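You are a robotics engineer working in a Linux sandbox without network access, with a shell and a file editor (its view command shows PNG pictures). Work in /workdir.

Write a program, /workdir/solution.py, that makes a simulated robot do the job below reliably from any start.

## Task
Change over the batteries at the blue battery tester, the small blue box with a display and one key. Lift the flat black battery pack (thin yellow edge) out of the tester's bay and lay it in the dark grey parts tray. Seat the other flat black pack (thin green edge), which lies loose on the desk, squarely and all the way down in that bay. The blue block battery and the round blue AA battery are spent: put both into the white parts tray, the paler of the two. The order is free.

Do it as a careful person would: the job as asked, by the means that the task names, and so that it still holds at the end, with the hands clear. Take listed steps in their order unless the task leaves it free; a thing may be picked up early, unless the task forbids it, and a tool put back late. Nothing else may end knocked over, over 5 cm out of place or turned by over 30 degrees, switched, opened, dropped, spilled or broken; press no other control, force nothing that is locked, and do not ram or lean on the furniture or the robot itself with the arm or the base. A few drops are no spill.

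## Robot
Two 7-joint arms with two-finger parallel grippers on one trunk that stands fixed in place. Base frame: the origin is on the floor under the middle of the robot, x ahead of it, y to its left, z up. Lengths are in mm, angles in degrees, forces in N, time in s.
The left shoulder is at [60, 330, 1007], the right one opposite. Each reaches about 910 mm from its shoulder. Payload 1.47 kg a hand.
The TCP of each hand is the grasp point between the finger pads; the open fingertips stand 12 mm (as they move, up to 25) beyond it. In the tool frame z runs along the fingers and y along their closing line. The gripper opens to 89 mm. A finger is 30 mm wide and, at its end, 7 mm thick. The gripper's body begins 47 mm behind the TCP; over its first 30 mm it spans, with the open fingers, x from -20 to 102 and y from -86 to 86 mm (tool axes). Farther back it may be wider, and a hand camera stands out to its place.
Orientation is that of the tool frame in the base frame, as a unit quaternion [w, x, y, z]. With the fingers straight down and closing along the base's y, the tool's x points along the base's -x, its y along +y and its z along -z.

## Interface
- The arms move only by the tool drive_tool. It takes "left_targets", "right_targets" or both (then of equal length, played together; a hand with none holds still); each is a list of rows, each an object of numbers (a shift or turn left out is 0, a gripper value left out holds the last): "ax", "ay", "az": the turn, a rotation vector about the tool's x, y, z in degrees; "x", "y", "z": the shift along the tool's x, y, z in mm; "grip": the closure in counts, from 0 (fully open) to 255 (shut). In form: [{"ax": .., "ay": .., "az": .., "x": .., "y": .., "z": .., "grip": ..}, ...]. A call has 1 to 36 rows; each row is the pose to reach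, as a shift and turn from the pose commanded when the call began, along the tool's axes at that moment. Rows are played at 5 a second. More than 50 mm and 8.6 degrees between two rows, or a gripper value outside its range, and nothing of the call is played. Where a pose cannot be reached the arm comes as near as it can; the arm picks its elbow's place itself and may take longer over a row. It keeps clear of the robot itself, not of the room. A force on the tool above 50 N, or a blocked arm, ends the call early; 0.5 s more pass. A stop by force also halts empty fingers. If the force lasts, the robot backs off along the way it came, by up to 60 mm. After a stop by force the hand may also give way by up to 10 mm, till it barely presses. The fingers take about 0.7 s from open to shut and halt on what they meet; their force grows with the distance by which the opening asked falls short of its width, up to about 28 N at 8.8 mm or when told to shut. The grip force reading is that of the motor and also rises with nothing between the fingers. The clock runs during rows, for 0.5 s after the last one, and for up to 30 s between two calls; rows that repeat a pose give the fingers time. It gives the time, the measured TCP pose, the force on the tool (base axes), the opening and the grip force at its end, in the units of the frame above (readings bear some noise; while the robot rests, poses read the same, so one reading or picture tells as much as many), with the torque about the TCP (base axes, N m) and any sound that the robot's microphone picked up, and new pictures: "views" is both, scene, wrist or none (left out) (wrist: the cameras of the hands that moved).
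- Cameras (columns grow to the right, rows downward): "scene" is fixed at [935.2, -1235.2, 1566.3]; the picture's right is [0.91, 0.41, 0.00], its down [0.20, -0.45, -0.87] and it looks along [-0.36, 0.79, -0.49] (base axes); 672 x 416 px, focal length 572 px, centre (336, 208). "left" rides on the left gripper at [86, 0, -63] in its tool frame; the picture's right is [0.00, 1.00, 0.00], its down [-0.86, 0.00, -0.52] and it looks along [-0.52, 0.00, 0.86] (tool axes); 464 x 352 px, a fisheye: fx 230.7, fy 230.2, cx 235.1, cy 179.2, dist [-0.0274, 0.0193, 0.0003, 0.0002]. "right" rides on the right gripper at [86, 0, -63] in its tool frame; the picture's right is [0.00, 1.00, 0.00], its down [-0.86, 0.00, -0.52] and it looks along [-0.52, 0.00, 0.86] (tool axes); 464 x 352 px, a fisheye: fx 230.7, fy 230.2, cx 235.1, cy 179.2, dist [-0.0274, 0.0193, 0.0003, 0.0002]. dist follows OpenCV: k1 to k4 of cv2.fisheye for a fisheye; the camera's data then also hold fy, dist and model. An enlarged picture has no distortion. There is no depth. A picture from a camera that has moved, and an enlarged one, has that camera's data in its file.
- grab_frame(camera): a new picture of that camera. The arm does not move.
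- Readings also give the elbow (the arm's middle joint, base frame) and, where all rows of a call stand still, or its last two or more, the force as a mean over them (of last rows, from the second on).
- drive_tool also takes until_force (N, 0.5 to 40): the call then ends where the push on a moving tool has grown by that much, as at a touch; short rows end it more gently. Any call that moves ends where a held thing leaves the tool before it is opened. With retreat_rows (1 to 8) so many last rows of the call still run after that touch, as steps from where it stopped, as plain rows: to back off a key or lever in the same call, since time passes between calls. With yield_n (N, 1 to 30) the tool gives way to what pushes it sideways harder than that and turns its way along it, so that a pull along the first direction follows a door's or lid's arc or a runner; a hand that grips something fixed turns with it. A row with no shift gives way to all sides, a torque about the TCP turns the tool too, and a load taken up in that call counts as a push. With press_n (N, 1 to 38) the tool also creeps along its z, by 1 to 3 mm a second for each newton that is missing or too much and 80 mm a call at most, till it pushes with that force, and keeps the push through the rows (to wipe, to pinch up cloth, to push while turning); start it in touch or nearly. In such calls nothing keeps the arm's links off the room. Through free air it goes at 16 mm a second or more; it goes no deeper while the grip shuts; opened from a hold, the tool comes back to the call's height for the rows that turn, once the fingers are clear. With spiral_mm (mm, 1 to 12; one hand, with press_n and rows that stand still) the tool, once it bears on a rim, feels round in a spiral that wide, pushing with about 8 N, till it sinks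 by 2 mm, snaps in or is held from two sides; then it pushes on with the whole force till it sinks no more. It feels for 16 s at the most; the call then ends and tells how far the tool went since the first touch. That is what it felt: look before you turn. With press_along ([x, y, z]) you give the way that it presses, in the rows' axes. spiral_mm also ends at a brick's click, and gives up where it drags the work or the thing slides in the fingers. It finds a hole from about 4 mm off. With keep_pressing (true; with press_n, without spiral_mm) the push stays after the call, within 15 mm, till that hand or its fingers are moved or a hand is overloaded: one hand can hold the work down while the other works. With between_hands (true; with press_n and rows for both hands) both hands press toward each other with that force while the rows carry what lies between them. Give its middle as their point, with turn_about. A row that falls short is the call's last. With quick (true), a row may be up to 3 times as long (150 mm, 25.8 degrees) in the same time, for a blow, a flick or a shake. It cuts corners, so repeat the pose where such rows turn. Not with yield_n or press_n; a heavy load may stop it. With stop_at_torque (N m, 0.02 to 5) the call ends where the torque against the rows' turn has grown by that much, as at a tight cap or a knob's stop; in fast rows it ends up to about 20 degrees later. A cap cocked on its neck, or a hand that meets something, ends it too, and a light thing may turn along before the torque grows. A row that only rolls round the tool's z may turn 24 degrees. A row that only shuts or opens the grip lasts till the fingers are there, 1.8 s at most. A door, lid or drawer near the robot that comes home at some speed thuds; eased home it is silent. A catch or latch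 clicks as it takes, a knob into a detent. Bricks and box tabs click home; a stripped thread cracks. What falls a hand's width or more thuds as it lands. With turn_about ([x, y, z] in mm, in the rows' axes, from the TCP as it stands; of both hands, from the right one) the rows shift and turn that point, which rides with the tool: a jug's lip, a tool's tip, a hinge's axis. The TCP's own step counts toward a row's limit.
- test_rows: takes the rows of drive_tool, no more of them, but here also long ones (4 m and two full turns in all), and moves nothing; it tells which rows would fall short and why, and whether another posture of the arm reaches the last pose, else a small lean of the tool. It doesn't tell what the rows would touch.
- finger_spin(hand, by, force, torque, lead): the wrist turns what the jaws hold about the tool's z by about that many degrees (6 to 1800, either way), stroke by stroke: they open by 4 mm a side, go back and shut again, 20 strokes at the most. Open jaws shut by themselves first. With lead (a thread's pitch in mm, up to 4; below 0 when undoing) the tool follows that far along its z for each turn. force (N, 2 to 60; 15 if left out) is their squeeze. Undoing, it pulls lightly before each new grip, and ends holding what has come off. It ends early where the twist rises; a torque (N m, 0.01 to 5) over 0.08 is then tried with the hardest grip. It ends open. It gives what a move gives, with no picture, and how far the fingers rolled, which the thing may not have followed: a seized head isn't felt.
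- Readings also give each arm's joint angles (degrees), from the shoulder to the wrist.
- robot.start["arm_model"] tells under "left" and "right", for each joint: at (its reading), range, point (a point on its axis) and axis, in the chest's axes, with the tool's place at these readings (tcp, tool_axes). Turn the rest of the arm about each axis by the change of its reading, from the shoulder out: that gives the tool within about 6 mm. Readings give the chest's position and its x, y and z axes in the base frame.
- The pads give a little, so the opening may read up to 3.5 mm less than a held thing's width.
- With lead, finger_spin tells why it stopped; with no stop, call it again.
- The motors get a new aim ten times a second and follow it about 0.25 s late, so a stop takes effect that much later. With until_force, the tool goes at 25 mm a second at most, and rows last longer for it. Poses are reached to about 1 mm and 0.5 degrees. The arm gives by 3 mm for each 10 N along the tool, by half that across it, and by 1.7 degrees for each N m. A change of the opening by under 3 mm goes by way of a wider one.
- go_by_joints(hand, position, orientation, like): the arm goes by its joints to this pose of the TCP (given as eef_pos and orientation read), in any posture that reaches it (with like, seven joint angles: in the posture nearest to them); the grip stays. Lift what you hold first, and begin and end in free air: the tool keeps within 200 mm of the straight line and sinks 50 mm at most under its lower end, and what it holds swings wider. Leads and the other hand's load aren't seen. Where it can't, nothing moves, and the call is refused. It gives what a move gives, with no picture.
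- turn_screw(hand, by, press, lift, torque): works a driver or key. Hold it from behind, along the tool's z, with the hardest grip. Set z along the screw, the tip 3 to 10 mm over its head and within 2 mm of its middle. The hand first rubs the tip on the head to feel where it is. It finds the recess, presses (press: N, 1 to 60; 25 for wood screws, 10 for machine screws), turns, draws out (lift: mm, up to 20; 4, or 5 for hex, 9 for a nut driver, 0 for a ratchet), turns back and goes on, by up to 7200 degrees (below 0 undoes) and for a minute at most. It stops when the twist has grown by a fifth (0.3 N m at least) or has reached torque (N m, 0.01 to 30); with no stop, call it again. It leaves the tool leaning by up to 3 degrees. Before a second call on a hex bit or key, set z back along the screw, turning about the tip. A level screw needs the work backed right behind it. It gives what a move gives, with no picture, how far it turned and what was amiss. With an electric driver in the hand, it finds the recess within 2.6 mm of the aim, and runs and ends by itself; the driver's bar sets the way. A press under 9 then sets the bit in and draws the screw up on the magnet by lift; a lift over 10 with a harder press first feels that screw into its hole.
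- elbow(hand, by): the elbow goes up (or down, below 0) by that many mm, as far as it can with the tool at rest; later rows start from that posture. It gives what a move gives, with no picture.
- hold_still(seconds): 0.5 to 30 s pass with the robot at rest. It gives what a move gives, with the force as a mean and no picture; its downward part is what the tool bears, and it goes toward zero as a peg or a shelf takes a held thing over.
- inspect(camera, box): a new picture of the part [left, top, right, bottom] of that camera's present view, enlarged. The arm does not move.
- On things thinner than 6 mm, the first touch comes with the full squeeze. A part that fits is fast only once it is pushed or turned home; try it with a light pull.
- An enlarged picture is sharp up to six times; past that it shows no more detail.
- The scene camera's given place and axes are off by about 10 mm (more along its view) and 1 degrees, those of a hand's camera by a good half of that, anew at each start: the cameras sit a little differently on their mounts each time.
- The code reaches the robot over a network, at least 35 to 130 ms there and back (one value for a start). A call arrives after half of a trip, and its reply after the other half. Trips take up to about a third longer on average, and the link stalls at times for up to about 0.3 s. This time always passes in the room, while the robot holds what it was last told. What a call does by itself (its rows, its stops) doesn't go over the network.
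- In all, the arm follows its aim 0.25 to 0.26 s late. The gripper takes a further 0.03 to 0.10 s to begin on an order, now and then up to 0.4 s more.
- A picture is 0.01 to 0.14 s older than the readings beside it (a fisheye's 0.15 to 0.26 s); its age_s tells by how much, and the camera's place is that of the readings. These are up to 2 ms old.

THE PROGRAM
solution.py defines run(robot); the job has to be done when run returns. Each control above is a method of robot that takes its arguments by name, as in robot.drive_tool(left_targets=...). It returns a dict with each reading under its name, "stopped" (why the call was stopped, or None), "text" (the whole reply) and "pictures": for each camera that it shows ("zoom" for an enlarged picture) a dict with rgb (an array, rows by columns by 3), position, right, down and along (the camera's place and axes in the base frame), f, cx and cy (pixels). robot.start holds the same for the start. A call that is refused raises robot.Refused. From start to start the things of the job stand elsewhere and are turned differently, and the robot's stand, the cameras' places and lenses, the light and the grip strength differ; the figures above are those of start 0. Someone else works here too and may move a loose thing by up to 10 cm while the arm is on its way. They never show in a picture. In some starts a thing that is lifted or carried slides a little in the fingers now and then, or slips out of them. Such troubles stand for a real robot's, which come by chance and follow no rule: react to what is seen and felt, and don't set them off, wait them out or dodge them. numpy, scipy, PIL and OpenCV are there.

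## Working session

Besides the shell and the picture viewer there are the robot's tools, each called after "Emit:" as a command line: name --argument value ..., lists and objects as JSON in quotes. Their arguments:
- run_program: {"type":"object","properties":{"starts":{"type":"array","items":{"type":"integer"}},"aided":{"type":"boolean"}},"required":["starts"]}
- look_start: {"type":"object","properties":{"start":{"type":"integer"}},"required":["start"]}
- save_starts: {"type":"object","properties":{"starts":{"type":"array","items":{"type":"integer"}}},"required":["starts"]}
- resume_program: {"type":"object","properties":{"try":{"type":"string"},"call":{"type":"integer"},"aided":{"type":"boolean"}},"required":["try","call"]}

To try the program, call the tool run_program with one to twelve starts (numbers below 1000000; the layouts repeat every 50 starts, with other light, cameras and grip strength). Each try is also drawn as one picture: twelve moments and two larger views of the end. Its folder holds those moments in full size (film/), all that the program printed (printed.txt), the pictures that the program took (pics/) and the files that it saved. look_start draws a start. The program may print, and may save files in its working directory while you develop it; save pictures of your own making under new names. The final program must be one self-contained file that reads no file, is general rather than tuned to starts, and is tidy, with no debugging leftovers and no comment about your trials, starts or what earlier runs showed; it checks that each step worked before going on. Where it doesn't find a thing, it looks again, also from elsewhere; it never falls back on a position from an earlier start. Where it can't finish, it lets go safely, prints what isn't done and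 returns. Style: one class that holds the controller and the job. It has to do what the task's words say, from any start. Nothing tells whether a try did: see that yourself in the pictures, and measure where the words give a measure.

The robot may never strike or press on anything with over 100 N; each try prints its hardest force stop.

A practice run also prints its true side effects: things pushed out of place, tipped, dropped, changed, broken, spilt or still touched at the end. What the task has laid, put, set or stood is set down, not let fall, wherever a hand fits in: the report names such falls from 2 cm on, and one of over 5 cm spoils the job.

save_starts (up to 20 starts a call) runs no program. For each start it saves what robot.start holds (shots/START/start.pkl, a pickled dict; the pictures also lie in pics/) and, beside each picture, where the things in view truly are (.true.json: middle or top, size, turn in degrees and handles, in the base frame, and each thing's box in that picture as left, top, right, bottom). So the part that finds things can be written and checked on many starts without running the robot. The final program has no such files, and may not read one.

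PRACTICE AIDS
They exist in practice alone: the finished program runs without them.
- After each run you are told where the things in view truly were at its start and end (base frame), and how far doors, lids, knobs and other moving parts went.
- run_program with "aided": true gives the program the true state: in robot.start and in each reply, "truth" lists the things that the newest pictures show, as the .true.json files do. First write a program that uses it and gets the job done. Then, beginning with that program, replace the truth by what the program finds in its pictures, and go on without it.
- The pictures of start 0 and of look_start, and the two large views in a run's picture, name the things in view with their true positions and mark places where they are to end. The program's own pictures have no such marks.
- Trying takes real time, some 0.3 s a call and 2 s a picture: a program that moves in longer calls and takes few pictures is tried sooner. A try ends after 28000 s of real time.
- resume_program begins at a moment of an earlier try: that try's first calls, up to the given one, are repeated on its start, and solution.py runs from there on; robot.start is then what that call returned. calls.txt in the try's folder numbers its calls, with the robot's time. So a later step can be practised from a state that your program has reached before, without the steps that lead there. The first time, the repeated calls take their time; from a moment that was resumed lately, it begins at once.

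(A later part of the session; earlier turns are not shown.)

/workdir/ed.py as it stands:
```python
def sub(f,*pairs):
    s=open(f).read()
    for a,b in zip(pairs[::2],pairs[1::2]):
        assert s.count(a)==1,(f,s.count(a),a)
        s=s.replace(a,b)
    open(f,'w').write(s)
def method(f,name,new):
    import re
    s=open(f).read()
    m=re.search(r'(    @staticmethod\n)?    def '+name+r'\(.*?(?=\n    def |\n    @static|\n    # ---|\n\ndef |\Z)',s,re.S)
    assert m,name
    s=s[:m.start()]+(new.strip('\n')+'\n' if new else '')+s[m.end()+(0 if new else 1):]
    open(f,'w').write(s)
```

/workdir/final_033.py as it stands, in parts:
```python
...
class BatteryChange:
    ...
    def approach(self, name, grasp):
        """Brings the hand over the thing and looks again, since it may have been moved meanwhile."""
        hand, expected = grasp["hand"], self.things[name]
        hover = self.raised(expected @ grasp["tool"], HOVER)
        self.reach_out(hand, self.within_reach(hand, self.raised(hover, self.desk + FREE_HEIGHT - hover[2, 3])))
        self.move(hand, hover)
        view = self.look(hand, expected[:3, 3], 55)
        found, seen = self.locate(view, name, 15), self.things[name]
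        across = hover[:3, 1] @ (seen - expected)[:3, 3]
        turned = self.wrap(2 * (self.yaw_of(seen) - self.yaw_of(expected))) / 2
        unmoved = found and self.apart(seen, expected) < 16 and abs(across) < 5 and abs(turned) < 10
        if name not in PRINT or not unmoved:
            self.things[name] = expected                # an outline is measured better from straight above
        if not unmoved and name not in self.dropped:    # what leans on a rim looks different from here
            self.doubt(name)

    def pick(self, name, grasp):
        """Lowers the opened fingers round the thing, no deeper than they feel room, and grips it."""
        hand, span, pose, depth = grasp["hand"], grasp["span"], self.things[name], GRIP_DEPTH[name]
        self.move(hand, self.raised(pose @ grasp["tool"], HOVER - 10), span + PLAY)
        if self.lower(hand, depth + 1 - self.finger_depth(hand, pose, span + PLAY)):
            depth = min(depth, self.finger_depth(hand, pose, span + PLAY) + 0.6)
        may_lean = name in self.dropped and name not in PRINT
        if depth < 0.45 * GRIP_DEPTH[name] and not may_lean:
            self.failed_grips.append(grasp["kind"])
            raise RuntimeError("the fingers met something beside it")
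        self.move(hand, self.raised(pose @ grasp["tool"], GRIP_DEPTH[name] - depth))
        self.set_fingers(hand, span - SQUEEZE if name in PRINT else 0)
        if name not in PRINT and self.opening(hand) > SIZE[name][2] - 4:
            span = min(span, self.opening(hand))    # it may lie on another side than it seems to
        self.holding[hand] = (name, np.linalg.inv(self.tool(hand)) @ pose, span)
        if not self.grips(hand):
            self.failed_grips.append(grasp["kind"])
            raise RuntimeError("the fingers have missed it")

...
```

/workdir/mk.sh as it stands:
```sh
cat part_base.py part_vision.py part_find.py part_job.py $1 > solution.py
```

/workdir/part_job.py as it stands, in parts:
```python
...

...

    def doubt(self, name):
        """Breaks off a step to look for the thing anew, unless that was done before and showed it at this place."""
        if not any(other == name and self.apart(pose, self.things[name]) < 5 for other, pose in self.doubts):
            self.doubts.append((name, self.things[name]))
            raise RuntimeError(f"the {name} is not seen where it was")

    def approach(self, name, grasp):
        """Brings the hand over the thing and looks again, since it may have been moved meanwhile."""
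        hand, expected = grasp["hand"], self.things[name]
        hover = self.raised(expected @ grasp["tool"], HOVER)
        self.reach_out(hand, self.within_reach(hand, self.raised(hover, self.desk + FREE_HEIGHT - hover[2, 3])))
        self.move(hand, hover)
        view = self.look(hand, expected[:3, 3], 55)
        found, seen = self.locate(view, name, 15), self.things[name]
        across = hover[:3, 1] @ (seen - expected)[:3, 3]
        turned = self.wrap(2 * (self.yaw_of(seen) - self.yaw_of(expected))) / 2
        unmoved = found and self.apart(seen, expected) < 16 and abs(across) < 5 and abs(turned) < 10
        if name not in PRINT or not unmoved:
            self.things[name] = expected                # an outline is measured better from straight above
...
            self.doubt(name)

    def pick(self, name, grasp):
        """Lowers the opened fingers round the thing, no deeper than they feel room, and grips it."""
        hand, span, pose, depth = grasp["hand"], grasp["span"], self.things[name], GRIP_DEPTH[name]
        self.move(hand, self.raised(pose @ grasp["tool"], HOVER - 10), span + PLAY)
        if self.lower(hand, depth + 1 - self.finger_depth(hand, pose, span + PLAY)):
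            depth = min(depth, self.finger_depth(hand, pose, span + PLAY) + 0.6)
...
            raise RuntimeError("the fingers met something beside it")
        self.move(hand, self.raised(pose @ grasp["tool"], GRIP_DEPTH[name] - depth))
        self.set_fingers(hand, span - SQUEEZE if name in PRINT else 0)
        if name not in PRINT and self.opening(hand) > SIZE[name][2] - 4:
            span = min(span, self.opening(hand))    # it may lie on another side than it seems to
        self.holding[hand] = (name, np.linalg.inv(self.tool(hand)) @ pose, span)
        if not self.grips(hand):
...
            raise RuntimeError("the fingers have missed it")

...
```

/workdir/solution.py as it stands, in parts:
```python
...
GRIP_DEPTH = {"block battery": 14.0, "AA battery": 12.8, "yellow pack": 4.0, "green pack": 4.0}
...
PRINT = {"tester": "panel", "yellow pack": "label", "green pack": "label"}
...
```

Emit:
run_program --starts '[224,238]' --aided true

```text
start 224: the program ran to its end; ended at 506 s after 351 calls; force stops 0; side effects: none; picture: runs/041_start224/film.png
truly, at the start (base frame, mm): yellow-edged battery pack middle [832.0, -100.0, 767.0], turned -90.0 degrees; grey parts tray top [692.0, -385.0, 751.0], turned -137.0 degrees; green-edged battery pack middle [613.0, -112.0, 753.0], turned 4.0 degrees; battery tester bay top [832.0, -100.0, 764.0], turned -90.0 degrees; block battery middle [716.0, 200.0, 759.0], turned -90.0 degrees; white parts tray top [711.0, 350.0, 751.0], turned -10.0 degrees; aa battery middle [720.0, -12.0, 757.0], turned -54.0 degrees; parts tray middle [711.0, 350.0, 758.0], turned -10.0 degrees; parts tray middle [692.0, -385.0, 758.0], turned -137.0 degrees
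truly, at the end (base frame, mm): yellow-edged battery pack middle [691.0, -388.0, 755.0], turned -149.0 degrees; grey parts tray top [692.0, -385.0, 751.0], turned -137.0 degrees; green-edged battery pack middle [832.0, -105.0, 767.0], turned -90.0 degrees; battery tester bay top [832.0, -104.0, 764.0], turned -90.0 degrees; block battery middle [729.0, 344.0, 760.0], turned -10.0 degrees; white parts tray top [711.0, 350.0, 751.0], turned -10.0 degrees; aa battery middle [688.0, 353.0, 759.0], turned 81.0 degrees; parts tray middle [692.0, -385.0, 758.0], turned -137.0 degrees
truly, parts that move: test key slides from 0 (shut) to 2 (open) mm: -0 at the start, -0 to -0 on the way, -0 at the end; tweezer leg turns from 0 (shut) to 4 (open) degrees: -0 at the start, -0 to -0 on the way, -0 at the end; swivel cap turns from 0 (shut) to 360 (open) degrees: -0 at the start, -0 to -0 on the way, -0 at the end; thumb stick turns from 0 (shut) to 20 (open) degrees: 0 at the start, 0 to 0 on the way, 0 at the end; top pedestal drawer slides from 0 (shut) to 455 (open) mm: 0 at the start, 0 to 0 on the way, 0 at the end; thumb stick turns from 0 (shut) to 20 (open) degrees: 0 at the start, 0 to 0 on the way, 0 at the end; flex contact pad turns from 0 (shut) to 50 (open) degrees: 2.1 at the start, 2.1 to 2.1 on the way, 2.1 at the end; thumb stick turns from 0 (shut) to 20 (open) degrees: 0 at the start, 0 to 0 on the way, 0 at the end
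yellow pack: stopped in row 4 (right hand): the held thing left the tool; the commanded pose is now the measured one
Done: all four batteries are seen in their places.

start 238: the program ran to its end; ended at 590 s after 416 calls; force stops 0; side effects: none; picture: runs/041_start238/film.png
truly, at the start (base frame, mm): yellow-edged battery pack middle [832.0, -50.0, 767.0], turned -90.0 degrees; grey parts tray top [665.0, -329.0, 751.0], turned 89.0 degrees; green-edged battery pack middle [725.0, 37.0, 753.0], turned 112.0 degrees; battery tester bay top [832.0, -50.0, 764.0], turned -90.0 degrees; block battery middle [716.0, 250.0, 759.0], turned -90.0 degrees; white parts tray top [604.0, 410.0, 751.0], turned 39.0 degrees; aa battery middle [729.0, 126.0, 757.0], turned -132.0 degrees; parts tray middle [665.0, -329.0, 758.0], turned 89.0 degrees; parts tray middle [604.0, 410.0, 758.0], turned 39.0 degrees; test key middle [795.0, -74.0, 768.0], slid to -0.0 (shut 0.0, open 2.0); battery tester middle [820.0, -50.0, 759.0], turned -90.0 degrees
truly, at the end (base frame, mm): yellow-edged battery pack middle [666.0, -330.0, 755.0], turned -91.0 degrees; grey parts tray top [665.0, -329.0, 751.0], turned 89.0 degrees; green-edged battery pack middle [833.0, -53.0, 767.0], turned -90.0 degrees; battery tester bay top [833.0, -53.0, 764.0], turned -90.0 degrees; block battery middle [618.0, 424.0, 760.0], turned -141.0 degrees; white parts tray top [604.0, 410.0, 751.0], turned 39.0 degrees; aa battery middle [586.0, 394.0, 759.0], turned 129.0 degrees; parts tray middle [604.0, 410.0, 758.0], turned 39.0 degrees; parts tray middle [665.0, -329.0, 758.0], turned 89.0 degrees
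truly, parts that move: test key slides from 0 (shut) to 2 (open) mm: -0 at the start, -0 to -0 on the way, -0 at the end; tweezer leg turns from 0 (shut) to 4 (open) degrees: -0 at the start, -0 to -0 on the way, -0 at the end; swivel cap turns from 0 (shut) to 360 (open) degrees: -0 at the start, -0 to -0 on the way, -0 at the end; top pedestal drawer slides from 0 (shut) to 455 (open) mm: 0 at the start, 0 to 0 on the way, 0 at the end; thumb stick turns from 0 (shut) to 20 (open) degrees: 0 at the start, 0 to 0 on the way, 0 at the end; ribbon cable turns from 0 (shut) to 50 (open) degrees: 0.1 at the start, 0.1 to 0.1 on the way, 0.1 at the end; ribbon loop turns from 0 (shut) to 50 (open) degrees: -0 at the start, -0 to -0 on the way, -0 at the end; flex contact pad turns from 0 (shut) to 50 (open) degrees: 2.1 at the start, 2.1 to 2.1 on the way, 2.1 at the end
yellow pack: stopped in row 4 (right hand): the held thing left the tool; the commanded pose is now the measured one
yellow pack: stopped in row 4 (right hand): the held thing left the tool; the commanded pose is now the measured one
Done: all four batteries are seen in their places.
```

```bash
cd /workdir; cp final_033.py solution.py; grep -h -E "SLID|STAGED|raised" runs/041*/log.txt | cut -c1-130
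```

```text
 73   92.0   STAGED SLIDE block battery
 85  119.0   SLID block battery [717.7 199.8 767.4] -> [717.7 219.8 767.4] lean 0 F [-0.9, -1.5, 5.3] clock: 119.0 | left_eef_pos:
126  173.4   STAGED SLIDE AA battery
138  199.3   SLID AA battery [720.2 -12.6 764.2] -> [702.9  -2.6 764.2] lean 16 F [1.0, -1.0, 4.4] clock: 199.3 | left_eef_pos: [7
194  282.8     -> transfer raised RuntimeError('stopped in row 4 (right hand): the held thing left the tool; the commanded pose is
238  342.4   STAGED SLIDE green pack
250  370.6   SLID green pack [ 611.7 -113.3  757. ] -> [601.7 -96.  757. ] lean 0 F [-1.3, -0.8, 5.1] clock: 370.6 | left_eef_pos:
 73   90.8   STAGED SLIDE block battery
 85  116.7   SLID block battery [718.4 250.4 767.5] -> [701.1 260.4 767.5] lean 0 F [0.6, -1.0, 4.5] clock: 116.7 | left_eef_pos: 
130  173.5   STAGED SLIDE AA battery
142  201.7   SLID AA battery [728.4 125.4 764.3] -> [688.4 125.4 764.3] lean 9 F [0.6, 0.3, 5.6] clock: 201.7 | left_eef_pos: [687
201  288.0     -> transfer raised RuntimeError('stopped in row 4 (right hand): the held thing left the tool; the commanded pose is
226  321.9     -> transfer raised RuntimeError('stopped in row 4 (right hand): the held thing left the tool; the commanded pose is
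300  423.5   STAGED SLIDE green pack
313  454.0   SLID green pack [724.5  36.  757.1] -> [684.5  36.  757.1] lean 15 F [1.5, -0.2, 4.3] clock: 454.0 | left_eef_pos: [6
```

```bash
cd /workdir; cat > e14.py <<'EOF'
from ed import *
sub('part_job.py',
'''    def doubt(self, name):
''','''    def may_lean(self, name):
        """Whether the thing may lie on a rim, higher than its outline tells and with another look from each side."""
        return name in self.dropped and name not in PRINT

    def doubt(self, name):
''',
'''        if not unmoved and name not in self.dropped:    # what leans on a rim looks different from here
''','''        if not unmoved and not self.may_lean(name):
''',
'''        may_lean = name in self.dropped and name not in PRINT
        if depth < 0.45 * GRIP_DEPTH[name] and not may_lean:
''','''        if depth < 0.45 * GRIP_DEPTH[name] and not self.may_lean(name):
''')
EOF
python3 e14.py; sh mk.sh; python3 -c "import ast;ast.parse(open('solution.py').read())"; awk 'length>120' solution.py; python3 -m pyflakes solution.py 2>&1 | head; cp solution.py final_042.py; diff final_033.py solution.py
```

```text
python3.13: No module named pyflakes
79c79
<         self.failed_grips = []                          # kinds of grasp, once for each failure
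---
>         self.failures = []                              # the thing's name, its pose and the kind of grasp or "slide"
277,281c277,280
<     def lower(self, hand, drop, slowly=12.0, force=2.0):
<         """Sinks by so much, slowly over the last part, till the tool touches; tells whether it did."""
<         start, brisk = self.aim[hand], max(drop - slowly, 0)
<         depths = np.r_[np.arange(5, brisk, 5), np.arange(max(brisk, 1), drop, 1), drop]
<         return self.drive(hand, [self.raised(start, -depth) for depth in depths], until_force=force) is not None
---
>     def lower(self, hand, drop, force=2.0):
>         """Sinks slowly by so much, or till the tool touches; tells whether it did."""
>         poses = self.line(self.aim[hand], self.raised(self.aim[hand], -drop), 1)
>         return self.drive(hand, poses, until_force=force) is not None
836c835
<         dropped and may lie by a wall, near an end of that patch."""
---
>         dropped or missed and may lie by something else, near an end of that patch."""
838a838
>         troubled = name in self.dropped or any(other == name for other, _, _ in self.failures)
845c845
<             for end in (0, -1, 1) if name in self.dropped and spare > 3 else (0,):
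---
>             for end in (0, -1, 1) if troubled and spare > 3 else (0,):
848,850c848,850
<                 kind = (name, span, end)
<                 cost = lean / 10 + (3 if turn % 180 else 0) + 1.5 * abs(end) + 2 * self.failed_grips.count(kind)
<                 grasps += [{"hand": hand, "tool": tool, "span": span, "kind": kind, "cost": cost} for hand in SIDE]
---
>                 cost = lean / 10 + (3 if turn % 180 else 0) + 1.5 * abs(end)
>                 grasps += [{"hand": hand, "tool": tool, "span": span, "kind": (span, end), "cost": cost}
>                            for hand in SIDE]
946,947c946,950
<         """How to set the shut fingers on the thing's top, and a free shift to where a grasp has room; or None."""
<         grasps, (x, y) = self.grasps(name), self.things[name][:2, 3]
---
>         """How to set the shut fingers on the thing's top, and a free shift toward bare desk that gives a grasp room;
>         or None."""
>         if self.lies_on("tester", self.things[name]):
>             return None
>         grasps, (x, y), spots = self.grasps(name), self.things[name][:2, 3], self.free_spots(name)[:40]
950c953
<                    for grasp in grasps if grasp["kind"][2] == 0]
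---
>                    for grasp in grasps if grasp["kind"][1] == 0]
957a961
>                 cost += min([np.linalg.norm(spot - end[:3, 3]) / 10 for spot in spots], default=0)
979a984,987
>     def may_lean(self, name):
>         """Whether the thing may lie on a rim, higher than its outline tells and with another look from each side."""
>         return name in self.dropped and name not in PRINT
> 
999c1007
<         if not unmoved and name not in self.dropped:    # what leans on a rim looks different from here
---
>         if not unmoved and not self.may_lean(name):
1008,1010c1016,1017
<         may_lean = name in self.dropped and name not in PRINT
<         if depth < 0.45 * GRIP_DEPTH[name] and not may_lean:
<             self.failed_grips.append(grasp["kind"])
---
>         if depth < 0.45 * GRIP_DEPTH[name] and not self.may_lean(name):
>             self.failures.append((name, pose, grasp["kind"]))
1018c1025
<             self.failed_grips.append(grasp["kind"])
---
>             self.failures.append((name, pose, grasp["kind"]))
1101c1108
<     def slide(self, name):
---
>     def slide(self, name, touch, shift):
1103,1106d1109
<         way = self.way_out(name)
<         if way is None:
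<             raise RuntimeError("no grip takes it to its place")
<         touch, shift = way
1110c1113,1114
<         if not self.lower(hand, 4 - self.finger_depth(hand, pose, 0)) or self.finger_depth(hand, pose, 0) < -4:
---
>         touched = self.lower(hand, GRIP_DEPTH[name] - self.finger_depth(hand, pose, 0))
>         if not touched or self.finger_depth(hand, pose, 0) < -4:
1128,1129c1132
<                     drop = self.held(hand)[2, 3] - SIZE[name][2] - self.desk + 4
<                     self.lower(hand, drop, slowly=drop)
---
>                     self.lower(hand, self.held(hand)[2, 3] - SIZE[name][2] - self.desk + 4)
1150,1153c1153,1161
<         """Takes the thing to its goal or, where no single grip does that, to a place where it is easier to take."""
<         start, grasps = self.things[name], self.grasps(name)
<         untried = [grasp for grasp in grasps if grasp["kind"] not in self.failed_grips]
<         grasps = self.usable(name, start, grasps) or self.usable(name, start, untried, least_room=-8.0)
---
>         """Takes the thing to its goal or, where no single grip does that, to a place where it is easier to take.
> 
>         Where the fingers have failed or seem to lack room, the thing is drawn away before they try to get in.
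>         """
>         start = self.things[name]
>         failed = [kind for other, pose, kind in self.failures if other == name and self.apart(pose, start) < 10]
>         grasps = [dict(grasp, cost=grasp["cost"] + 2 * failed.count(grasp["kind"])) for grasp in self.grasps(name)]
>         roomy = self.usable(name, start, grasps)
>         grasps = roomy or self.usable(name, start, grasps, least_room=-8.0)
1155a1164,1168
>         hemmed_in = failed[-1] != "slide" if failed else not roomy
>         way = self.way_out(name) if plan is None or hemmed_in else None
>         if way:
>             self.failures.append((name, start, "slide"))
>             return self.slide(name, *way)
1157c1170
<             return self.slide(name)
---
>             raise RuntimeError("no grip takes it to its place")
```

Emit:
run_program --starts '[700,701,702,703,704,705,706,707,708,709]'

```text
start 700: the program ran to its end; ended at 347 s after 246 calls; force stops 0; side effects: none; picture: runs/042_start700/film.png
truly, at the start (base frame, mm): yellow-edged battery pack middle [732.0, -100.0, 767.0], turned -90.0 degrees; grey parts tray top [496.0, -310.0, 751.0], turned 159.0 degrees; green-edged battery pack middle [567.0, 137.0, 753.0], turned -48.0 degrees; battery tester bay top [732.0, -100.0, 764.0], turned -90.0 degrees; block battery middle [616.0, 200.0, 759.0], turned -90.0 degrees; white parts tray top [600.0, 293.0, 751.0], turned 150.0 degrees; aa battery middle [634.0, -14.0, 757.0], turned 130.0 degrees; parts tray middle [600.0, 293.0, 758.0], turned 150.0 degrees; thumb stick middle [726.0, 226.0, 781.0], turned to 0.0 degrees (shut 0.0, open 20.0); ribbon cable middle [754.0, 204.0, 773.0], turned to 0.1 degrees (shut 0.0, open 50.0); antistatic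 brush middle [698.0, -424.0, 758.0], turned -82.0 degrees; ribbon loop middle [771.0, 194.0, 776.0], turned to -0.0 degrees (shut 0.0, open 50.0); pair of tweezers middle [732.0, 51.0, 755.0], turned -134.0 degrees; opened gamepad middle [766.0, 232.0, 764.0], turned -90.0 degrees; tweezer leg middle [728.0, 38.0, 755.0], turned to -0.0 degrees (shut 0.0, open 4.0)
truly, at the end (base frame, mm): yellow-edged battery pack middle [498.0, -312.0, 755.0], turned 159.0 degrees; grey parts tray top [496.0, -310.0, 751.0], turned 159.0 degrees; green-edged battery pack middle [732.0, -100.0, 767.0], turned -90.0 degrees; battery tester bay top [732.0, -100.0, 764.0], turned -90.0 degrees; block battery middle [615.0, 281.0, 760.0], turned -30.0 degrees; white parts tray top [600.0, 293.0, 751.0], turned 150.0 degrees; aa battery middle [580.0, 306.0, 759.0], turned -120.0 degrees; parts tray middle [496.0, -310.0, 758.0], turned 159.0 degrees; parts tray middle [600.0, 293.0, 758.0], turned 150.0 degrees; antistatic brush middle [698.0, -424.0, 758.0], turned -82.0 degrees
truly, parts that move: thumb stick turns from 0 (shut) to 20 (open) degrees: 0 at the start, 0 to 0 on the way, 0 at the end; ribbon cable turns from 0 (shut) to 50 (open) degrees: 0.1 at the start, 0.1 to 0.1 on the way, 0.1 at the end; ribbon loop turns from 0 (shut) to 50 (open) degrees: -0 at the start, -0 to -0 on the way, -0 at the end; tweezer leg turns from 0 (shut) to 4 (open) degrees: -0 at the start, -0 to -0 on the way, -0 at the end; test key slides from 0 (shut) to 2 (open) mm: -0 at the start, -0 to -0 on the way, -0 at the end; swivel cap turns from 0 (shut) to 360 (open) degrees: -0 at the start, -0 to -0 on the way, -0 at the end; flex contact pad turns from 0 (shut) to 50 (open) degrees: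 2.1 at the start, 2.1 to 2.1 on the way, 2.1 at the end; thumb stick turns from 0 (shut) to 20 (open) degrees: 0 at the start, 0 to 0 on the way, 0 at the end
Done: all four batteries are seen in their places.

start 701: the program ran to its end; ended at 323 s after 238 calls; force stops 0; side effects: none; picture: runs/042_start701/film.png
truly, at the start (base frame, mm): yellow-edged battery pack middle [732.0, -100.0, 767.0], turned -90.0 degrees; grey parts tray top [547.0, -208.0, 751.0], turned 10.0 degrees; green-edged battery pack middle [512.0, -106.0, 753.0], turned -54.0 degrees; battery tester bay top [732.0, -100.0, 764.0], turned -90.0 degrees; block battery middle [616.0, 200.0, 759.0], turned -90.0 degrees; white parts tray top [473.0, 123.0, 751.0], turned -107.0 degrees; aa battery middle [636.0, 84.0, 757.0], turned 17.0 degrees; parts tray middle [473.0, 123.0, 758.0], turned -107.0 degrees; parts tray middle [547.0, -208.0, 758.0], turned 10.0 degrees; thumb stick middle [726.0, 226.0, 781.0], turned to 0.0 degrees (shut 0.0, open 20.0); ribbon cable middle [754.0, 204.0, 773.0], turned to 0.1 degrees (shut 0.0, open 50.0); ribbon loop middle [771.0, 194.0, 776.0], turned to -0.0 degrees (shut 0.0, open 50.0); opened gamepad middle [766.0, 232.0, 764.0], turned -90.0 degrees; thumb stick middle [787.0, 258.0, 784.0], turned to 0.0 degrees (shut 0.0, open 20.0); pair of tweezers middle [732.0, 51.0, 755.0], turned -134.0 degrees; test key middle [695.0, -124.0, 768.0], slid to -0.0 (shut 0.0, open 2.0)
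truly, at the end (base frame, mm): yellow-edged battery pack middle [547.0, -207.0, 755.0], turned -170.0 degrees; grey parts tray top [547.0, -208.0, 751.0], turned 10.0 degrees; green-edged battery pack middle [732.0, -101.0, 767.0], turned -90.0 degrees; battery tester bay top [732.0, -101.0, 764.0], turned -90.0 degrees; block battery middle [477.0, 141.0, 760.0], turned -108.0 degrees; white parts tray top [473.0, 123.0, 751.0], turned -107.0 degrees; aa battery middle [465.0, 95.0, 759.0], turned -18.0 degrees; antistatic brush middle [698.0, -424.0, 758.0], turned -82.0 degrees; parts tray middle [547.0, -208.0, 758.0], turned 10.0 degrees
truly, parts that move: thumb stick turns from 0 (shut) to 20 (open) degrees: 0 at the start, 0 to 0 on the way, 0 at the end; ribbon cable turns from 0 (shut) to 50 (open) degrees: 0.1 at the start, 0.1 to 0.1 on the way, 0.1 at the end; ribbon loop turns from 0 (shut) to 50 (open) degrees: -0 at the start, -0 to -0 on the way, -0 at the end; thumb stick turns from 0 (shut) to 20 (open) degrees: 0 at the start, 0 to 0 on the way, 0 at the end; test key slides from 0 (shut) to 2 (open) mm: -0 at the start, -0 to -0 on the way, -0 at the end; tweezer leg turns from 0 (shut) to 4 (open) degrees: -0 at the start, -0 to -0 on the way, -0 at the end; swivel cap turns from 0 (shut) to 360 (open) degrees: -0 at the start, -0 to -0 on the way, -0 at the end; flex contact pad turns from 0 (shut) to 50 (open) degrees: 2.1 at the start, 2.1 to 2.1 on the way, 2.1 at the end
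Done: all four batteries are seen in their places.

start 702: the program ran to its end; ended at 370 s after 265 calls; force stops 0; side effects: none; picture: runs/042_start702/film.png
truly, at the start (base frame, mm): yellow-edged battery pack middle [732.0, -100.0, 767.0], turned -90.0 degrees; grey parts tray top [574.0, -334.0, 751.0], turned 112.0 degrees; green-edged battery pack middle [455.0, 50.0, 753.0], turned 26.0 degrees; battery tester bay top [732.0, -100.0, 764.0], turned -90.0 degrees; block battery middle [616.0, 200.0, 759.0], turned -90.0 degrees; white parts tray top [487.0, 191.0, 751.0], turned 4.0 degrees; aa battery middle [650.0, 64.0, 757.0], turned 110.0 degrees; parts tray middle [487.0, 191.0, 758.0], turned 4.0 degrees; parts tray middle [574.0, -334.0, 758.0], turned 112.0 degrees; test key middle [695.0, -124.0, 768.0], slid to -0.0 (shut 0.0, open 2.0); thumb stick middle [726.0, 226.0, 781.0], turned to 0.0 degrees (shut 0.0, open 20.0); battery tester middle [720.0, -100.0, 759.0], turned -90.0 degrees; red circuit board middle [715.0, -320.0, 753.0], turned -90.0 degrees; ribbon cable middle [754.0, 204.0, 773.0], turned to 0.1 degrees (shut 0.0, open 50.0); ribbon loop middle [771.0, 194.0, 776.0], turned to -0.0 degrees (shut 0.0, open 50.0); opened gamepad middle [766.0, 232.0, 764.0], turned -90.0 degrees
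truly, at the end (base frame, mm): yellow-edged battery pack middle [575.0, -333.0, 755.0], turned -56.0 degrees; grey parts tray top [574.0, -334.0, 751.0], turned 112.0 degrees; green-edged battery pack middle [731.0, -101.0, 767.0], turned -90.0 degrees; battery tester bay top [732.0, -100.0, 764.0], turned -90.0 degrees; block battery middle [508.0, 195.0, 760.0], turned -177.0 degrees; white parts tray top [487.0, 191.0, 751.0], turned 4.0 degrees; aa battery middle [459.0, 188.0, 759.0], turned 93.0 degrees; parts tray middle [574.0, -334.0, 758.0], turned 112.0 degrees; antistatic brush middle [698.0, -424.0, 758.0], turned -82.0 degrees; parts tray middle [487.0, 191.0, 758.0], turned 4.0 degrees
truly, parts that move: test key slides from 0 (shut) to 2 (open) mm: -0 at the start, -0 to -0 on the way, -0 at the end; thumb stick turns from 0 (shut) to 20 (open) degrees: 0 at the start, 0 to 0 on the way, 0 at the end; ribbon cable turns from 0 (shut) to 50 (open) degrees: 0.1 at the start, 0.1 to 0.1 on the way, 0.1 at the end; ribbon loop turns from 0 (shut) to 50 (open) degrees: -0 at the start, -0 to -0 on the way, -0 at the end; tweezer leg turns from 0 (shut) to 4 (open) degrees: -0 at the start, -0 to -0 on the way, -0 at the end; swivel cap turns from 0 (shut) to 360 (open) degrees: -0 at the start, -0 to -0 on the way, -0 at the end; flex contact pad turns from 0 (shut) to 50 (open) degrees: 2.1 at the start, 2.1 to 2.1 on the way, 2.1 at the end; thumb stick turns from 0 (shut) to 20 (open) degrees: 0 at the start, 0 to 0 on the way, 0 at the end
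block battery: stopped in row 10 (left hand): the held thing left the tool; the commanded pose is now the measured one
Done: all four batteries are seen in their places.

start 703: the program ran to its end; ended at 385 s after 264 calls; force stops 0; side effects: none; picture: runs/042_start703/film.png
truly, at the start (base frame, mm): yellow-edged battery pack middle [782.0, -100.0, 767.0], turned -90.0 degrees; grey parts tray top [513.0, -361.0, 751.0], turned -91.0 degrees; green-edged battery pack middle [630.0, -20.0, 753.0], turned -18.0 degrees; battery tester bay top [782.0, -100.0, 764.0], turned -90.0 degrees; block battery middle [666.0, 200.0, 759.0], turned -90.0 degrees; white parts tray top [528.0, 206.0, 751.0], turned 0.0 degrees; aa battery middle [654.0, 68.0, 757.0], turned 169.0 degrees; parts tray middle [513.0, -361.0, 758.0], turned -91.0 degrees; parts tray middle [528.0, 206.0, 758.0], turned 0.0 degrees
truly, at the end (base frame, mm): yellow-edged battery pack middle [512.0, -359.0, 755.0], turned -91.0 degrees; grey parts tray top [513.0, -361.0, 751.0], turned -91.0 degrees; green-edged battery pack middle [782.0, -102.0, 767.0], turned -90.0 degrees; battery tester bay top [782.0, -102.0, 764.0], turned -90.0 degrees; block battery middle [546.0, 207.0, 760.0], turned -179.0 degrees; white parts tray top [528.0, 206.0, 751.0], turned 0.0 degrees; aa battery middle [504.0, 205.0, 759.0], turned 91.0 degrees; parts tray middle [513.0, -361.0, 758.0], turned -91.0 degrees; parts tray middle [528.0, 206.0, 758.0], turned 0.0 degrees
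truly, parts that move: test key slides from 0 (shut) to 2 (open) mm: -0 at the start, -0 to -0 on the way, -0 at the end; tweezer leg turns from 0 (shut) to 4 (open) degrees: -0 at the start, -0 to -0 on the way, -0 at the end; swivel cap turns from 0 (shut) to 360 (open) degrees: -0 at the start, -0 to -0 on the way, -0 at the end; heat key slides from 0 (shut) to 2 (open) mm: -0 at the start, -0 to -0 on the way, -0 at the end; thumb stick turns from 0 (shut) to 20 (open) degrees: 0 at the start, 0 to 0 on the way, 0 at the end; flex contact pad turns from 0 (shut) to 50 (open) degrees: 2.1 at the start, 2.1 to 2.1 on the way, 2.1 at the end; thumb stick turns from 0 (shut) to 20 (open) degrees: 0 at the start, 0 to 0 on the way, 0 at the end; thumb stick turns from 0 (shut) to 20 (open) degrees: 0 at the start, 0 to 0 on the way, 0 at the end
Done: all four batteries are seen in their places.

start 704: the program ran to its end; ended at 333 s after 253 calls; force stops 0; side effects: none; picture: runs/042_start704/film.png
truly, at the start (base frame, mm): yellow-edged battery pack middle [732.0, -100.0, 767.0], turned -90.0 degrees; grey parts tray top [465.0, -293.0, 751.0], turned -88.0 degrees; green-edged battery pack middle [641.0, -7.0, 753.0], turned 138.0 degrees; battery tester bay top [732.0, -100.0, 764.0], turned -90.0 degrees; block battery middle [616.0, 200.0, 759.0], turned -90.0 degrees; white parts tray top [545.0, 64.0, 751.0], turned -99.0 degrees; aa battery middle [629.0, 85.0, 757.0], turned 68.0 degrees; parts tray middle [465.0, -293.0, 758.0], turned -88.0 degrees; test key middle [695.0, -124.0, 768.0], slid to -0.0 (shut 0.0, open 2.0); red circuit board middle [715.0, -320.0, 753.0], turned -90.0 degrees; parts tray middle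 [545.0, 64.0, 758.0], turned -99.0 degrees; battery tester middle [720.0, -100.0, 759.0], turned -90.0 degrees; antistatic brush middle [698.0, -424.0, 758.0], turned -82.0 degrees; thumb stick middle [726.0, 226.0, 781.0], turned to 0.0 degrees (shut 0.0, open 20.0); pair of tweezers middle [732.0, 51.0, 755.0], turned -134.0 degrees; tweezer leg middle [728.0, 38.0, 755.0], turned to -0.0 degrees (shut 0.0, open 4.0)
truly, at the end (base frame, mm): yellow-edged battery pack middle [465.0, -293.0, 755.0], turned -100.0 degrees; grey parts tray top [465.0, -293.0, 751.0], turned -88.0 degrees; green-edged battery pack middle [731.0, -100.0, 767.0], turned -90.0 degrees; battery tester bay top [732.0, -100.0, 764.0], turned -90.0 degrees; block battery middle [546.0, 84.0, 760.0], turned -99.0 degrees; white parts tray top [545.0, 64.0, 751.0], turned -99.0 degrees; aa battery middle [543.0, 41.0, 759.0], turned -9.0 degrees; parts tray middle [465.0, -293.0, 758.0], turned -88.0 degrees; antistatic brush middle [698.0, -424.0, 758.0], turned -82.0 degrees
truly, parts that move: test key slides from 0 (shut) to 2 (open) mm: -0 at the start, -0 to -0 on the way, -0 at the end; thumb stick turns from 0 (shut) to 20 (open) degrees: 0 at the start, 0 to 0 on the way, 0 at the end; tweezer leg turns from 0 (shut) to 4 (open) degrees: -0 at the start, -0 to -0 on the way, -0 at the end; swivel cap turns from 0 (shut) to 360 (open) degrees: -0 at the start, -0 to -0 on the way, -0 at the end; flex contact pad turns from 0 (shut) to 50 (open) degrees: 2.1 at the start, 2.1 to 2.1 on the way, 2.1 at the end; ribbon cable turns from 0 (shut) to 50 (open) degrees: 0.1 at the start, 0.1 to 0.1 on the way, 0.1 at the end; ribbon loop turns from 0 (shut) to 50 (open) degrees: -0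 at the start, -0 to -0 on the way, -0 at the end; thumb stick turns from 0 (shut) to 20 (open) degrees: 0 at the start, 0 to 0 on the way, 0 at the end
AA battery: the AA battery is not seen where it was
Done: all four batteries are seen in their places.

start 705: the program ran to its end; ended at 331 s after 239 calls; force stops 0; side effects: none; picture: runs/042_start705/film.png
truly, at the start (base frame, mm): yellow-edged battery pack middle [832.0, -100.0, 767.0], turned -90.0 degrees; grey parts tray top [630.0, -342.0, 751.0], turned 79.0 degrees; green-edged battery pack middle [576.0, -31.0, 753.0], turned 178.0 degrees; battery tester bay top [832.0, -100.0, 764.0], turned -90.0 degrees; block battery middle [716.0, 200.0, 759.0], turned -90.0 degrees; white parts tray top [666.0, 302.0, 751.0], turned 116.0 degrees; aa battery middle [712.0, 20.0, 757.0], turned -140.0 degrees
truly, at the end (base frame, mm): yellow-edged battery pack middle [627.0, -341.0, 755.0], turned 57.0 degrees; grey parts tray top [630.0, -342.0, 751.0], turned 79.0 degrees; green-edged battery pack middle [831.0, -102.0, 767.0], turned -90.0 degrees; battery tester bay top [832.0, -101.0, 764.0], turned -90.0 degrees; block battery middle [673.0, 283.0, 760.0], turned -64.0 degrees; white parts tray top [666.0, 302.0, 751.0], turned 116.0 degrees; aa battery middle [655.0, 326.0, 759.0], turned -153.0 degrees; parts tray middle [630.0, -342.0, 758.0], turned 79.0 degrees; parts tray middle [666.0, 302.0, 758.0], turned 116.0 degrees
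truly, parts that move: test key slides from 0 (shut) to 2 (open) mm: -0 at the start, -0 to -0 on the way, -0 at the end; tweezer leg turns from 0 (shut) to 4 (open) degrees: -0 at the start, -0 to -0 on the way, -0 at the end; swivel cap turns from 0 (shut) to 360 (open) degrees: -0 at the start, -0 to -0 on the way, -0 at the end; top pedestal drawer slides from 0 (shut) to 455 (open) mm: 0 at the start, 0 to 0 on the way, 0 at the end; thumb stick turns from 0 (shut) to 20 (open) degrees: 0 at the start, 0 to 0 on the way, 0 at the end; flex contact pad turns from 0 (shut) to 50 (open) degrees: 2.1 at the start, 2.1 to 2.1 on the way, 2.1 at the end; thumb stick turns from 0 (shut) to 20 (open) degrees: 0 at the start, 0 to 0 on the way, 0 at the end; ribbon cable turns from 0 (shut) to 50 (open) degrees: 0.1 at the start, 0.1 to 0.1 on the way, 0.1 at the end
Done: all four batteries are seen in their places.

start 706: the program ran to its end; ended at 331 s after 249 calls; force stops 0; side effects: none; picture: runs/042_start706/film.png
truly, at the start (base frame, mm): yellow-edged battery pack middle [732.0, -100.0, 767.0], turned -90.0 degrees; grey parts tray top [466.0, -105.0, 751.0], turned -73.0 degrees; green-edged battery pack middle [520.0, -243.0, 753.0], turned -173.0 degrees; battery tester bay top [732.0, -100.0, 764.0], turned -90.0 degrees; block battery middle [616.0, 200.0, 759.0], turned -90.0 degrees; white parts tray top [597.0, 342.0, 751.0], turned -59.0 degrees; aa battery middle [619.0, -19.0, 757.0], turned -150.0 degrees; red circuit board middle [715.0, -320.0, 753.0], turned -90.0 degrees; antistatic brush middle [698.0, -424.0, 758.0], turned -82.0 degrees; test key middle [695.0, -124.0, 768.0], slid to -0.0 (shut 0.0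, open 2.0); parts tray middle [466.0, -105.0, 758.0], turned -73.0 degrees; parts tray middle [597.0, 342.0, 758.0], turned -59.0 degrees; battery tester middle [720.0, -100.0, 759.0], turned -90.0 degrees; thumb stick middle [726.0, 226.0, 781.0], turned to 0.0 degrees (shut 0.0, open 20.0); pair of tweezers middle [732.0, 51.0, 755.0], turned -134.0 degrees; ribbon cable middle [754.0, 204.0, 773.0], turned to 0.1 degrees (shut 0.0, open 50.0)
truly, at the end (base frame, mm): yellow-edged battery pack middle [467.0, -104.0, 755.0], turned -84.0 degrees; grey parts tray top [466.0, -105.0, 751.0], turned -73.0 degrees; green-edged battery pack middle [731.0, -101.0, 767.0], turned -90.0 degrees; battery tester bay top [731.0, -101.0, 764.0], turned -90.0 degrees; block battery middle [605.0, 324.0, 760.0], turned -60.0 degrees; white parts tray top [597.0, 342.0, 751.0], turned -59.0 degrees; aa battery middle [589.0, 357.0, 759.0], turned -149.0 degrees; parts tray middle [597.0, 342.0, 758.0], turned -59.0 degrees; antistatic brush middle [698.0, -424.0, 758.0], turned -82.0 degrees
truly, parts that move: test key slides from 0 (shut) to 2 (open) mm: -0 at the start, -0 to -0 on the way, -0 at the end; thumb stick turns from 0 (shut) to 20 (open) degrees: 0 at the start, 0 to 0 on the way, 0 at the end; ribbon cable turns from 0 (shut) to 50 (open) degrees: 0.1 at the start, 0.1 to 0.1 on the way, 0.1 at the end; heat key slides from 0 (shut) to 2 (open) mm: -0 at the start, -0 to -0 on the way, -0 at the end; tweezer leg turns from 0 (shut) to 4 (open) degrees: -0 at the start, -0 to -0 on the way, -0 at the end; swivel cap turns from 0 (shut) to 360 (open) degrees: -0 at the start, -0 to -0 on the way, -0 at the end; flex contact pad turns from 0 (shut) to 50 (open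) degrees: 2.1 at the start, 2.1 to 2.1 on the way, 2.1 at the end; thumb stick turns from 0 (shut) to 20 (open) degrees: 0 at the start, 0 to 0 on the way, 0 at the end
Done: all four batteries are seen in their places.

start 707: the program ran to its end; ended at 367 s after 259 calls; force stops 0; side effects: none; picture: runs/042_start707/film.png
truly, at the start (base frame, mm): yellow-edged battery pack middle [782.0, -100.0, 767.0], turned -90.0 degrees; grey parts tray top [542.0, -336.0, 751.0], turned 140.0 degrees; green-edged battery pack middle [588.0, 27.0, 753.0], turned -85.0 degrees; battery tester bay top [782.0, -100.0, 764.0], turned -90.0 degrees; block battery middle [666.0, 200.0, 759.0], turned -90.0 degrees; white parts tray top [587.0, 316.0, 751.0], turned -151.0 degrees; aa battery middle [695.0, 75.0, 757.0], turned 143.0 degrees; parts tray middle [542.0, -336.0, 758.0], turned 140.0 degrees; parts tray middle [587.0, 316.0, 758.0], turned -151.0 degrees; test key middle [745.0, -124.0, 768.0], slid to -0.0 (shut 0.0, open 2.0)
truly, at the end (base frame, mm): yellow-edged battery pack middle [542.0, -338.0, 755.0], turned 140.0 degrees; grey parts tray top [542.0, -336.0, 751.0], turned 140.0 degrees; green-edged battery pack middle [783.0, -101.0, 767.0], turned -90.0 degrees; battery tester bay top [783.0, -101.0, 764.0], turned -90.0 degrees; block battery middle [603.0, 326.0, 760.0], turned -151.0 degrees; white parts tray top [587.0, 316.0, 751.0], turned -151.0 degrees; aa battery middle [564.0, 302.0, 759.0], turned 119.0 degrees; parts tray middle [542.0, -336.0, 758.0], turned 140.0 degrees; parts tray middle [587.0, 316.0, 758.0], turned -151.0 degrees
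truly, parts that move: test key slides from 0 (shut) to 2 (open) mm: -0 at the start, -0 to -0 on the way, -0 at the end; tweezer leg turns from 0 (shut) to 4 (open) degrees: -0 at the start, -0 to -0 on the way, -0 at the end; swivel cap turns from 0 (shut) to 360 (open) degrees: -0 at the start, -0 to -0 on the way, -0 at the end; flex contact pad turns from 0 (shut) to 50 (open) degrees: 2.1 at the start, 2.1 to 2.1 on the way, 2.1 at the end; thumb stick turns from 0 (shut) to 20 (open) degrees: 0 at the start, 0 to 0 on the way, 0 at the end; thumb stick turns from 0 (shut) to 20 (open) degrees: 0 at the start, 0 to 0 on the way, 0 at the end; thumb stick turns from 0 (shut) to 20 (open) degrees: 0 at the start, 0 to 0 on the way, 0 at the end; ribbon cable turns from 0 (shut) to 50 (open) degrees: 0.1 at the start, 0.1 to 0.1 on the way, 0.1 at the end
block battery: the fingers have missed it
Done: all four batteries are seen in their places.

start 708: the program ran to its end; ended at 373 s after 261 calls; force stops 0; side effects: none; picture: runs/042_start708/film.png
truly, at the start (base frame, mm): yellow-edged battery pack middle [782.0, -50.0, 767.0], turned -90.0 degrees; grey parts tray top [558.0, -237.0, 751.0], turned 83.0 degrees; green-edged battery pack middle [582.0, -65.0, 753.0], turned 23.0 degrees; battery tester bay top [782.0, -50.0, 764.0], turned -90.0 degrees; block battery middle [666.0, 250.0, 759.0], turned -90.0 degrees; white parts tray top [501.0, 218.0, 751.0], turned 12.0 degrees; aa battery middle [693.0, -21.0, 757.0], turned 106.0 degrees; parts tray middle [501.0, 218.0, 758.0], turned 12.0 degrees; parts tray middle [558.0, -237.0, 758.0], turned 83.0 degrees
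truly, at the end (base frame, mm): yellow-edged battery pack middle [560.0, -249.0, 755.0], turned -76.0 degrees; grey parts tray top [558.0, -238.0, 751.0], turned 83.0 degrees; green-edged battery pack middle [783.0, -50.0, 767.0], turned -90.0 degrees; battery tester bay top [782.0, -50.0, 764.0], turned -90.0 degrees; block battery middle [520.0, 225.0, 760.0], turned -168.0 degrees; white parts tray top [501.0, 218.0, 751.0], turned 12.0 degrees; aa battery middle [474.0, 211.0, 759.0], turned 103.0 degrees; parts tray middle [501.0, 218.0, 758.0], turned 12.0 degrees; parts tray middle [558.0, -238.0, 758.0], turned 83.0 degrees
truly, parts that move: test key slides from 0 (shut) to 2 (open) mm: -0 at the start, -0 to -0 on the way, -0 at the end; tweezer leg turns from 0 (shut) to 4 (open) degrees: -0 at the start, -0 to -0 on the way, -0 at the end; swivel cap turns from 0 (shut) to 360 (open) degrees: -0 at the start, -0 to -0 on the way, -0 at the end; heat key slides from 0 (shut) to 2 (open) mm: -0 at the start, -0 to -0 on the way, -0 at the end; thumb stick turns from 0 (shut) to 20 (open) degrees: 0 at the start, 0 to 0 on the way, 0 at the end; ribbon cable turns from 0 (shut) to 50 (open) degrees: 0.1 at the start, 0.1 to 0.1 on the way, 0.1 at the end; ribbon loop turns from 0 (shut) to 50 (open) degrees: -0 at the start, -0 to -0 on the way, -0 at the end; flex contact pad turns from 0 (shut) to 50 (open) degrees: 2.1 at the start, 2.1 to 2.1 on the way, 2.1 at the end
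block battery: the fingers have missed it
yellow pack: it is not between the fingers
Done: all four batteries are seen in their places.

start 709: the program ran to its end; ended at 405 s after 293 calls; force stops 0; side effects: none; picture: runs/042_start709/film.png
truly, at the start (base frame, mm): yellow-edged battery pack middle [782.0, -100.0, 767.0], turned -90.0 degrees; grey parts tray top [495.0, -254.0, 751.0], turned -69.0 degrees; green-edged battery pack middle [573.0, -87.0, 753.0], turned -81.0 degrees; battery tester bay top [782.0, -100.0, 764.0], turned -90.0 degrees; block battery middle [666.0, 200.0, 759.0], turned -90.0 degrees; white parts tray top [594.0, 375.0, 751.0], turned 15.0 degrees; aa battery middle [682.0, -75.0, 757.0], turned 135.0 degrees; parts tray middle [495.0, -254.0, 758.0], turned -69.0 degrees; test key middle [745.0, -124.0, 768.0], slid to -0.0 (shut 0.0, open 2.0); parts tray middle [594.0, 375.0, 758.0], turned 15.0 degrees; battery tester middle [770.0, -100.0, 759.0], turned -90.0 degrees; thumb stick middle [776.0, 226.0, 781.0], turned to 0.0 degrees (shut 0.0, open 20.0)
truly, at the end (base frame, mm): yellow-edged battery pack middle [495.0, -256.0, 755.0], turned 133.0 degrees; grey parts tray top [495.0, -254.0, 751.0], turned -69.0 degrees; green-edged battery pack middle [783.0, -101.0, 767.0], turned -90.0 degrees; battery tester bay top [783.0, -102.0, 764.0], turned -90.0 degrees; block battery middle [611.0, 381.0, 760.0], turned -165.0 degrees; white parts tray top [594.0, 375.0, 751.0], turned 15.0 degrees; aa battery middle [570.0, 368.0, 759.0], turned -75.0 degrees; parts tray middle [594.0, 375.0, 758.0], turned 15.0 degrees; parts tray middle [495.0, -254.0, 758.0], turned -69.0 degrees
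truly, parts that move: test key slides from 0 (shut) to 2 (open) mm: -0 at the start, -0 to -0 on the way, -0 at the end; thumb stick turns from 0 (shut) to 20 (open) degrees: 0 at the start, 0 to 0 on the way, 0 at the end; tweezer leg turns from 0 (shut) to 4 (open) degrees: -0 at the start, -0 to -0 on the way, -0 at the end; swivel cap turns from 0 (shut) to 360 (open) degrees: -0 at the start, -0 to -0 on the way, -0 at the end; thumb stick turns from 0 (shut) to 20 (open) degrees: 0 at the start, 0 to 0 on the way, 0 at the end; ribbon loop turns from 0 (shut) to 50 (open) degrees: -0 at the start, -0 to -0 on the way, -0 at the end; flex contact pad turns from 0 (shut) to 50 (open) degrees: 2.1 at the start, 2.1 to 2.1 on the way, 2.1 at the end; thumb stick turns from 0 (shut) to 20 (open) degrees: 0 at the start, 0 to 0 on the way, 0 at the end
green pack: stopped in row 7 (right hand): the held thing left the tool; the commanded pose is now the measured one
Done: all four batteries are seen in their places.
```

```bash
cd /workdir && cmp solution.py final_042.py && echo same && wc -l solution.py && ls -d */ | head -50 && ls runs 2>/dev/null | tail -15; cat pk.py
```

```text
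same
1227 solution.py
pics/
runs/
shots/
start0/
v/
040_start224
040_start245
040_start253
041_start224
041_start238
042_start700
042_start701
042_start702
042_start703
042_start704
042_start705
042_start706
042_start707
042_start708
042_start709
import sys,glob
from PIL import Image, ImageDraw
import numpy as np
run=glob.glob(f'runs/{sys.argv[1]}*')[0]
calls=[l.split() for l in open(run+'/calls.txt')]; ins=[c for c in calls if c[3]=='inspect']; P=sorted(glob.glob(run+'/pics/*_zoom.png'),key=lambda f:int(f.split('/')[-1].split('_')[0]))
ks=[int(a) for a in sys.argv[3:]]; S=int(sys.argv[2]); C=1560//S
if len(ks)==2: ks=list(range(ks[0],ks[1]))
o=Image.new('RGB',(S*min(C,len(ks)),S*((len(ks)+C-1)//C)))
for i,k in enumerate(ks):
    f=np.array(Image.open(P[k]).convert('RGB').resize((S,S)),float); m=Image.fromarray(np.clip(255*(f/np.percentile(f,99.5))**.7,0,255).astype(np.uint8))
    ImageDraw.Draw(m).text((3,3),f'{k} {ins[k][1]}s',fill='yellow'); o.paste(m,(S*(i%C),S*(i//C)))
o.save('v/a.png'); print(len(P),len(ins))
```

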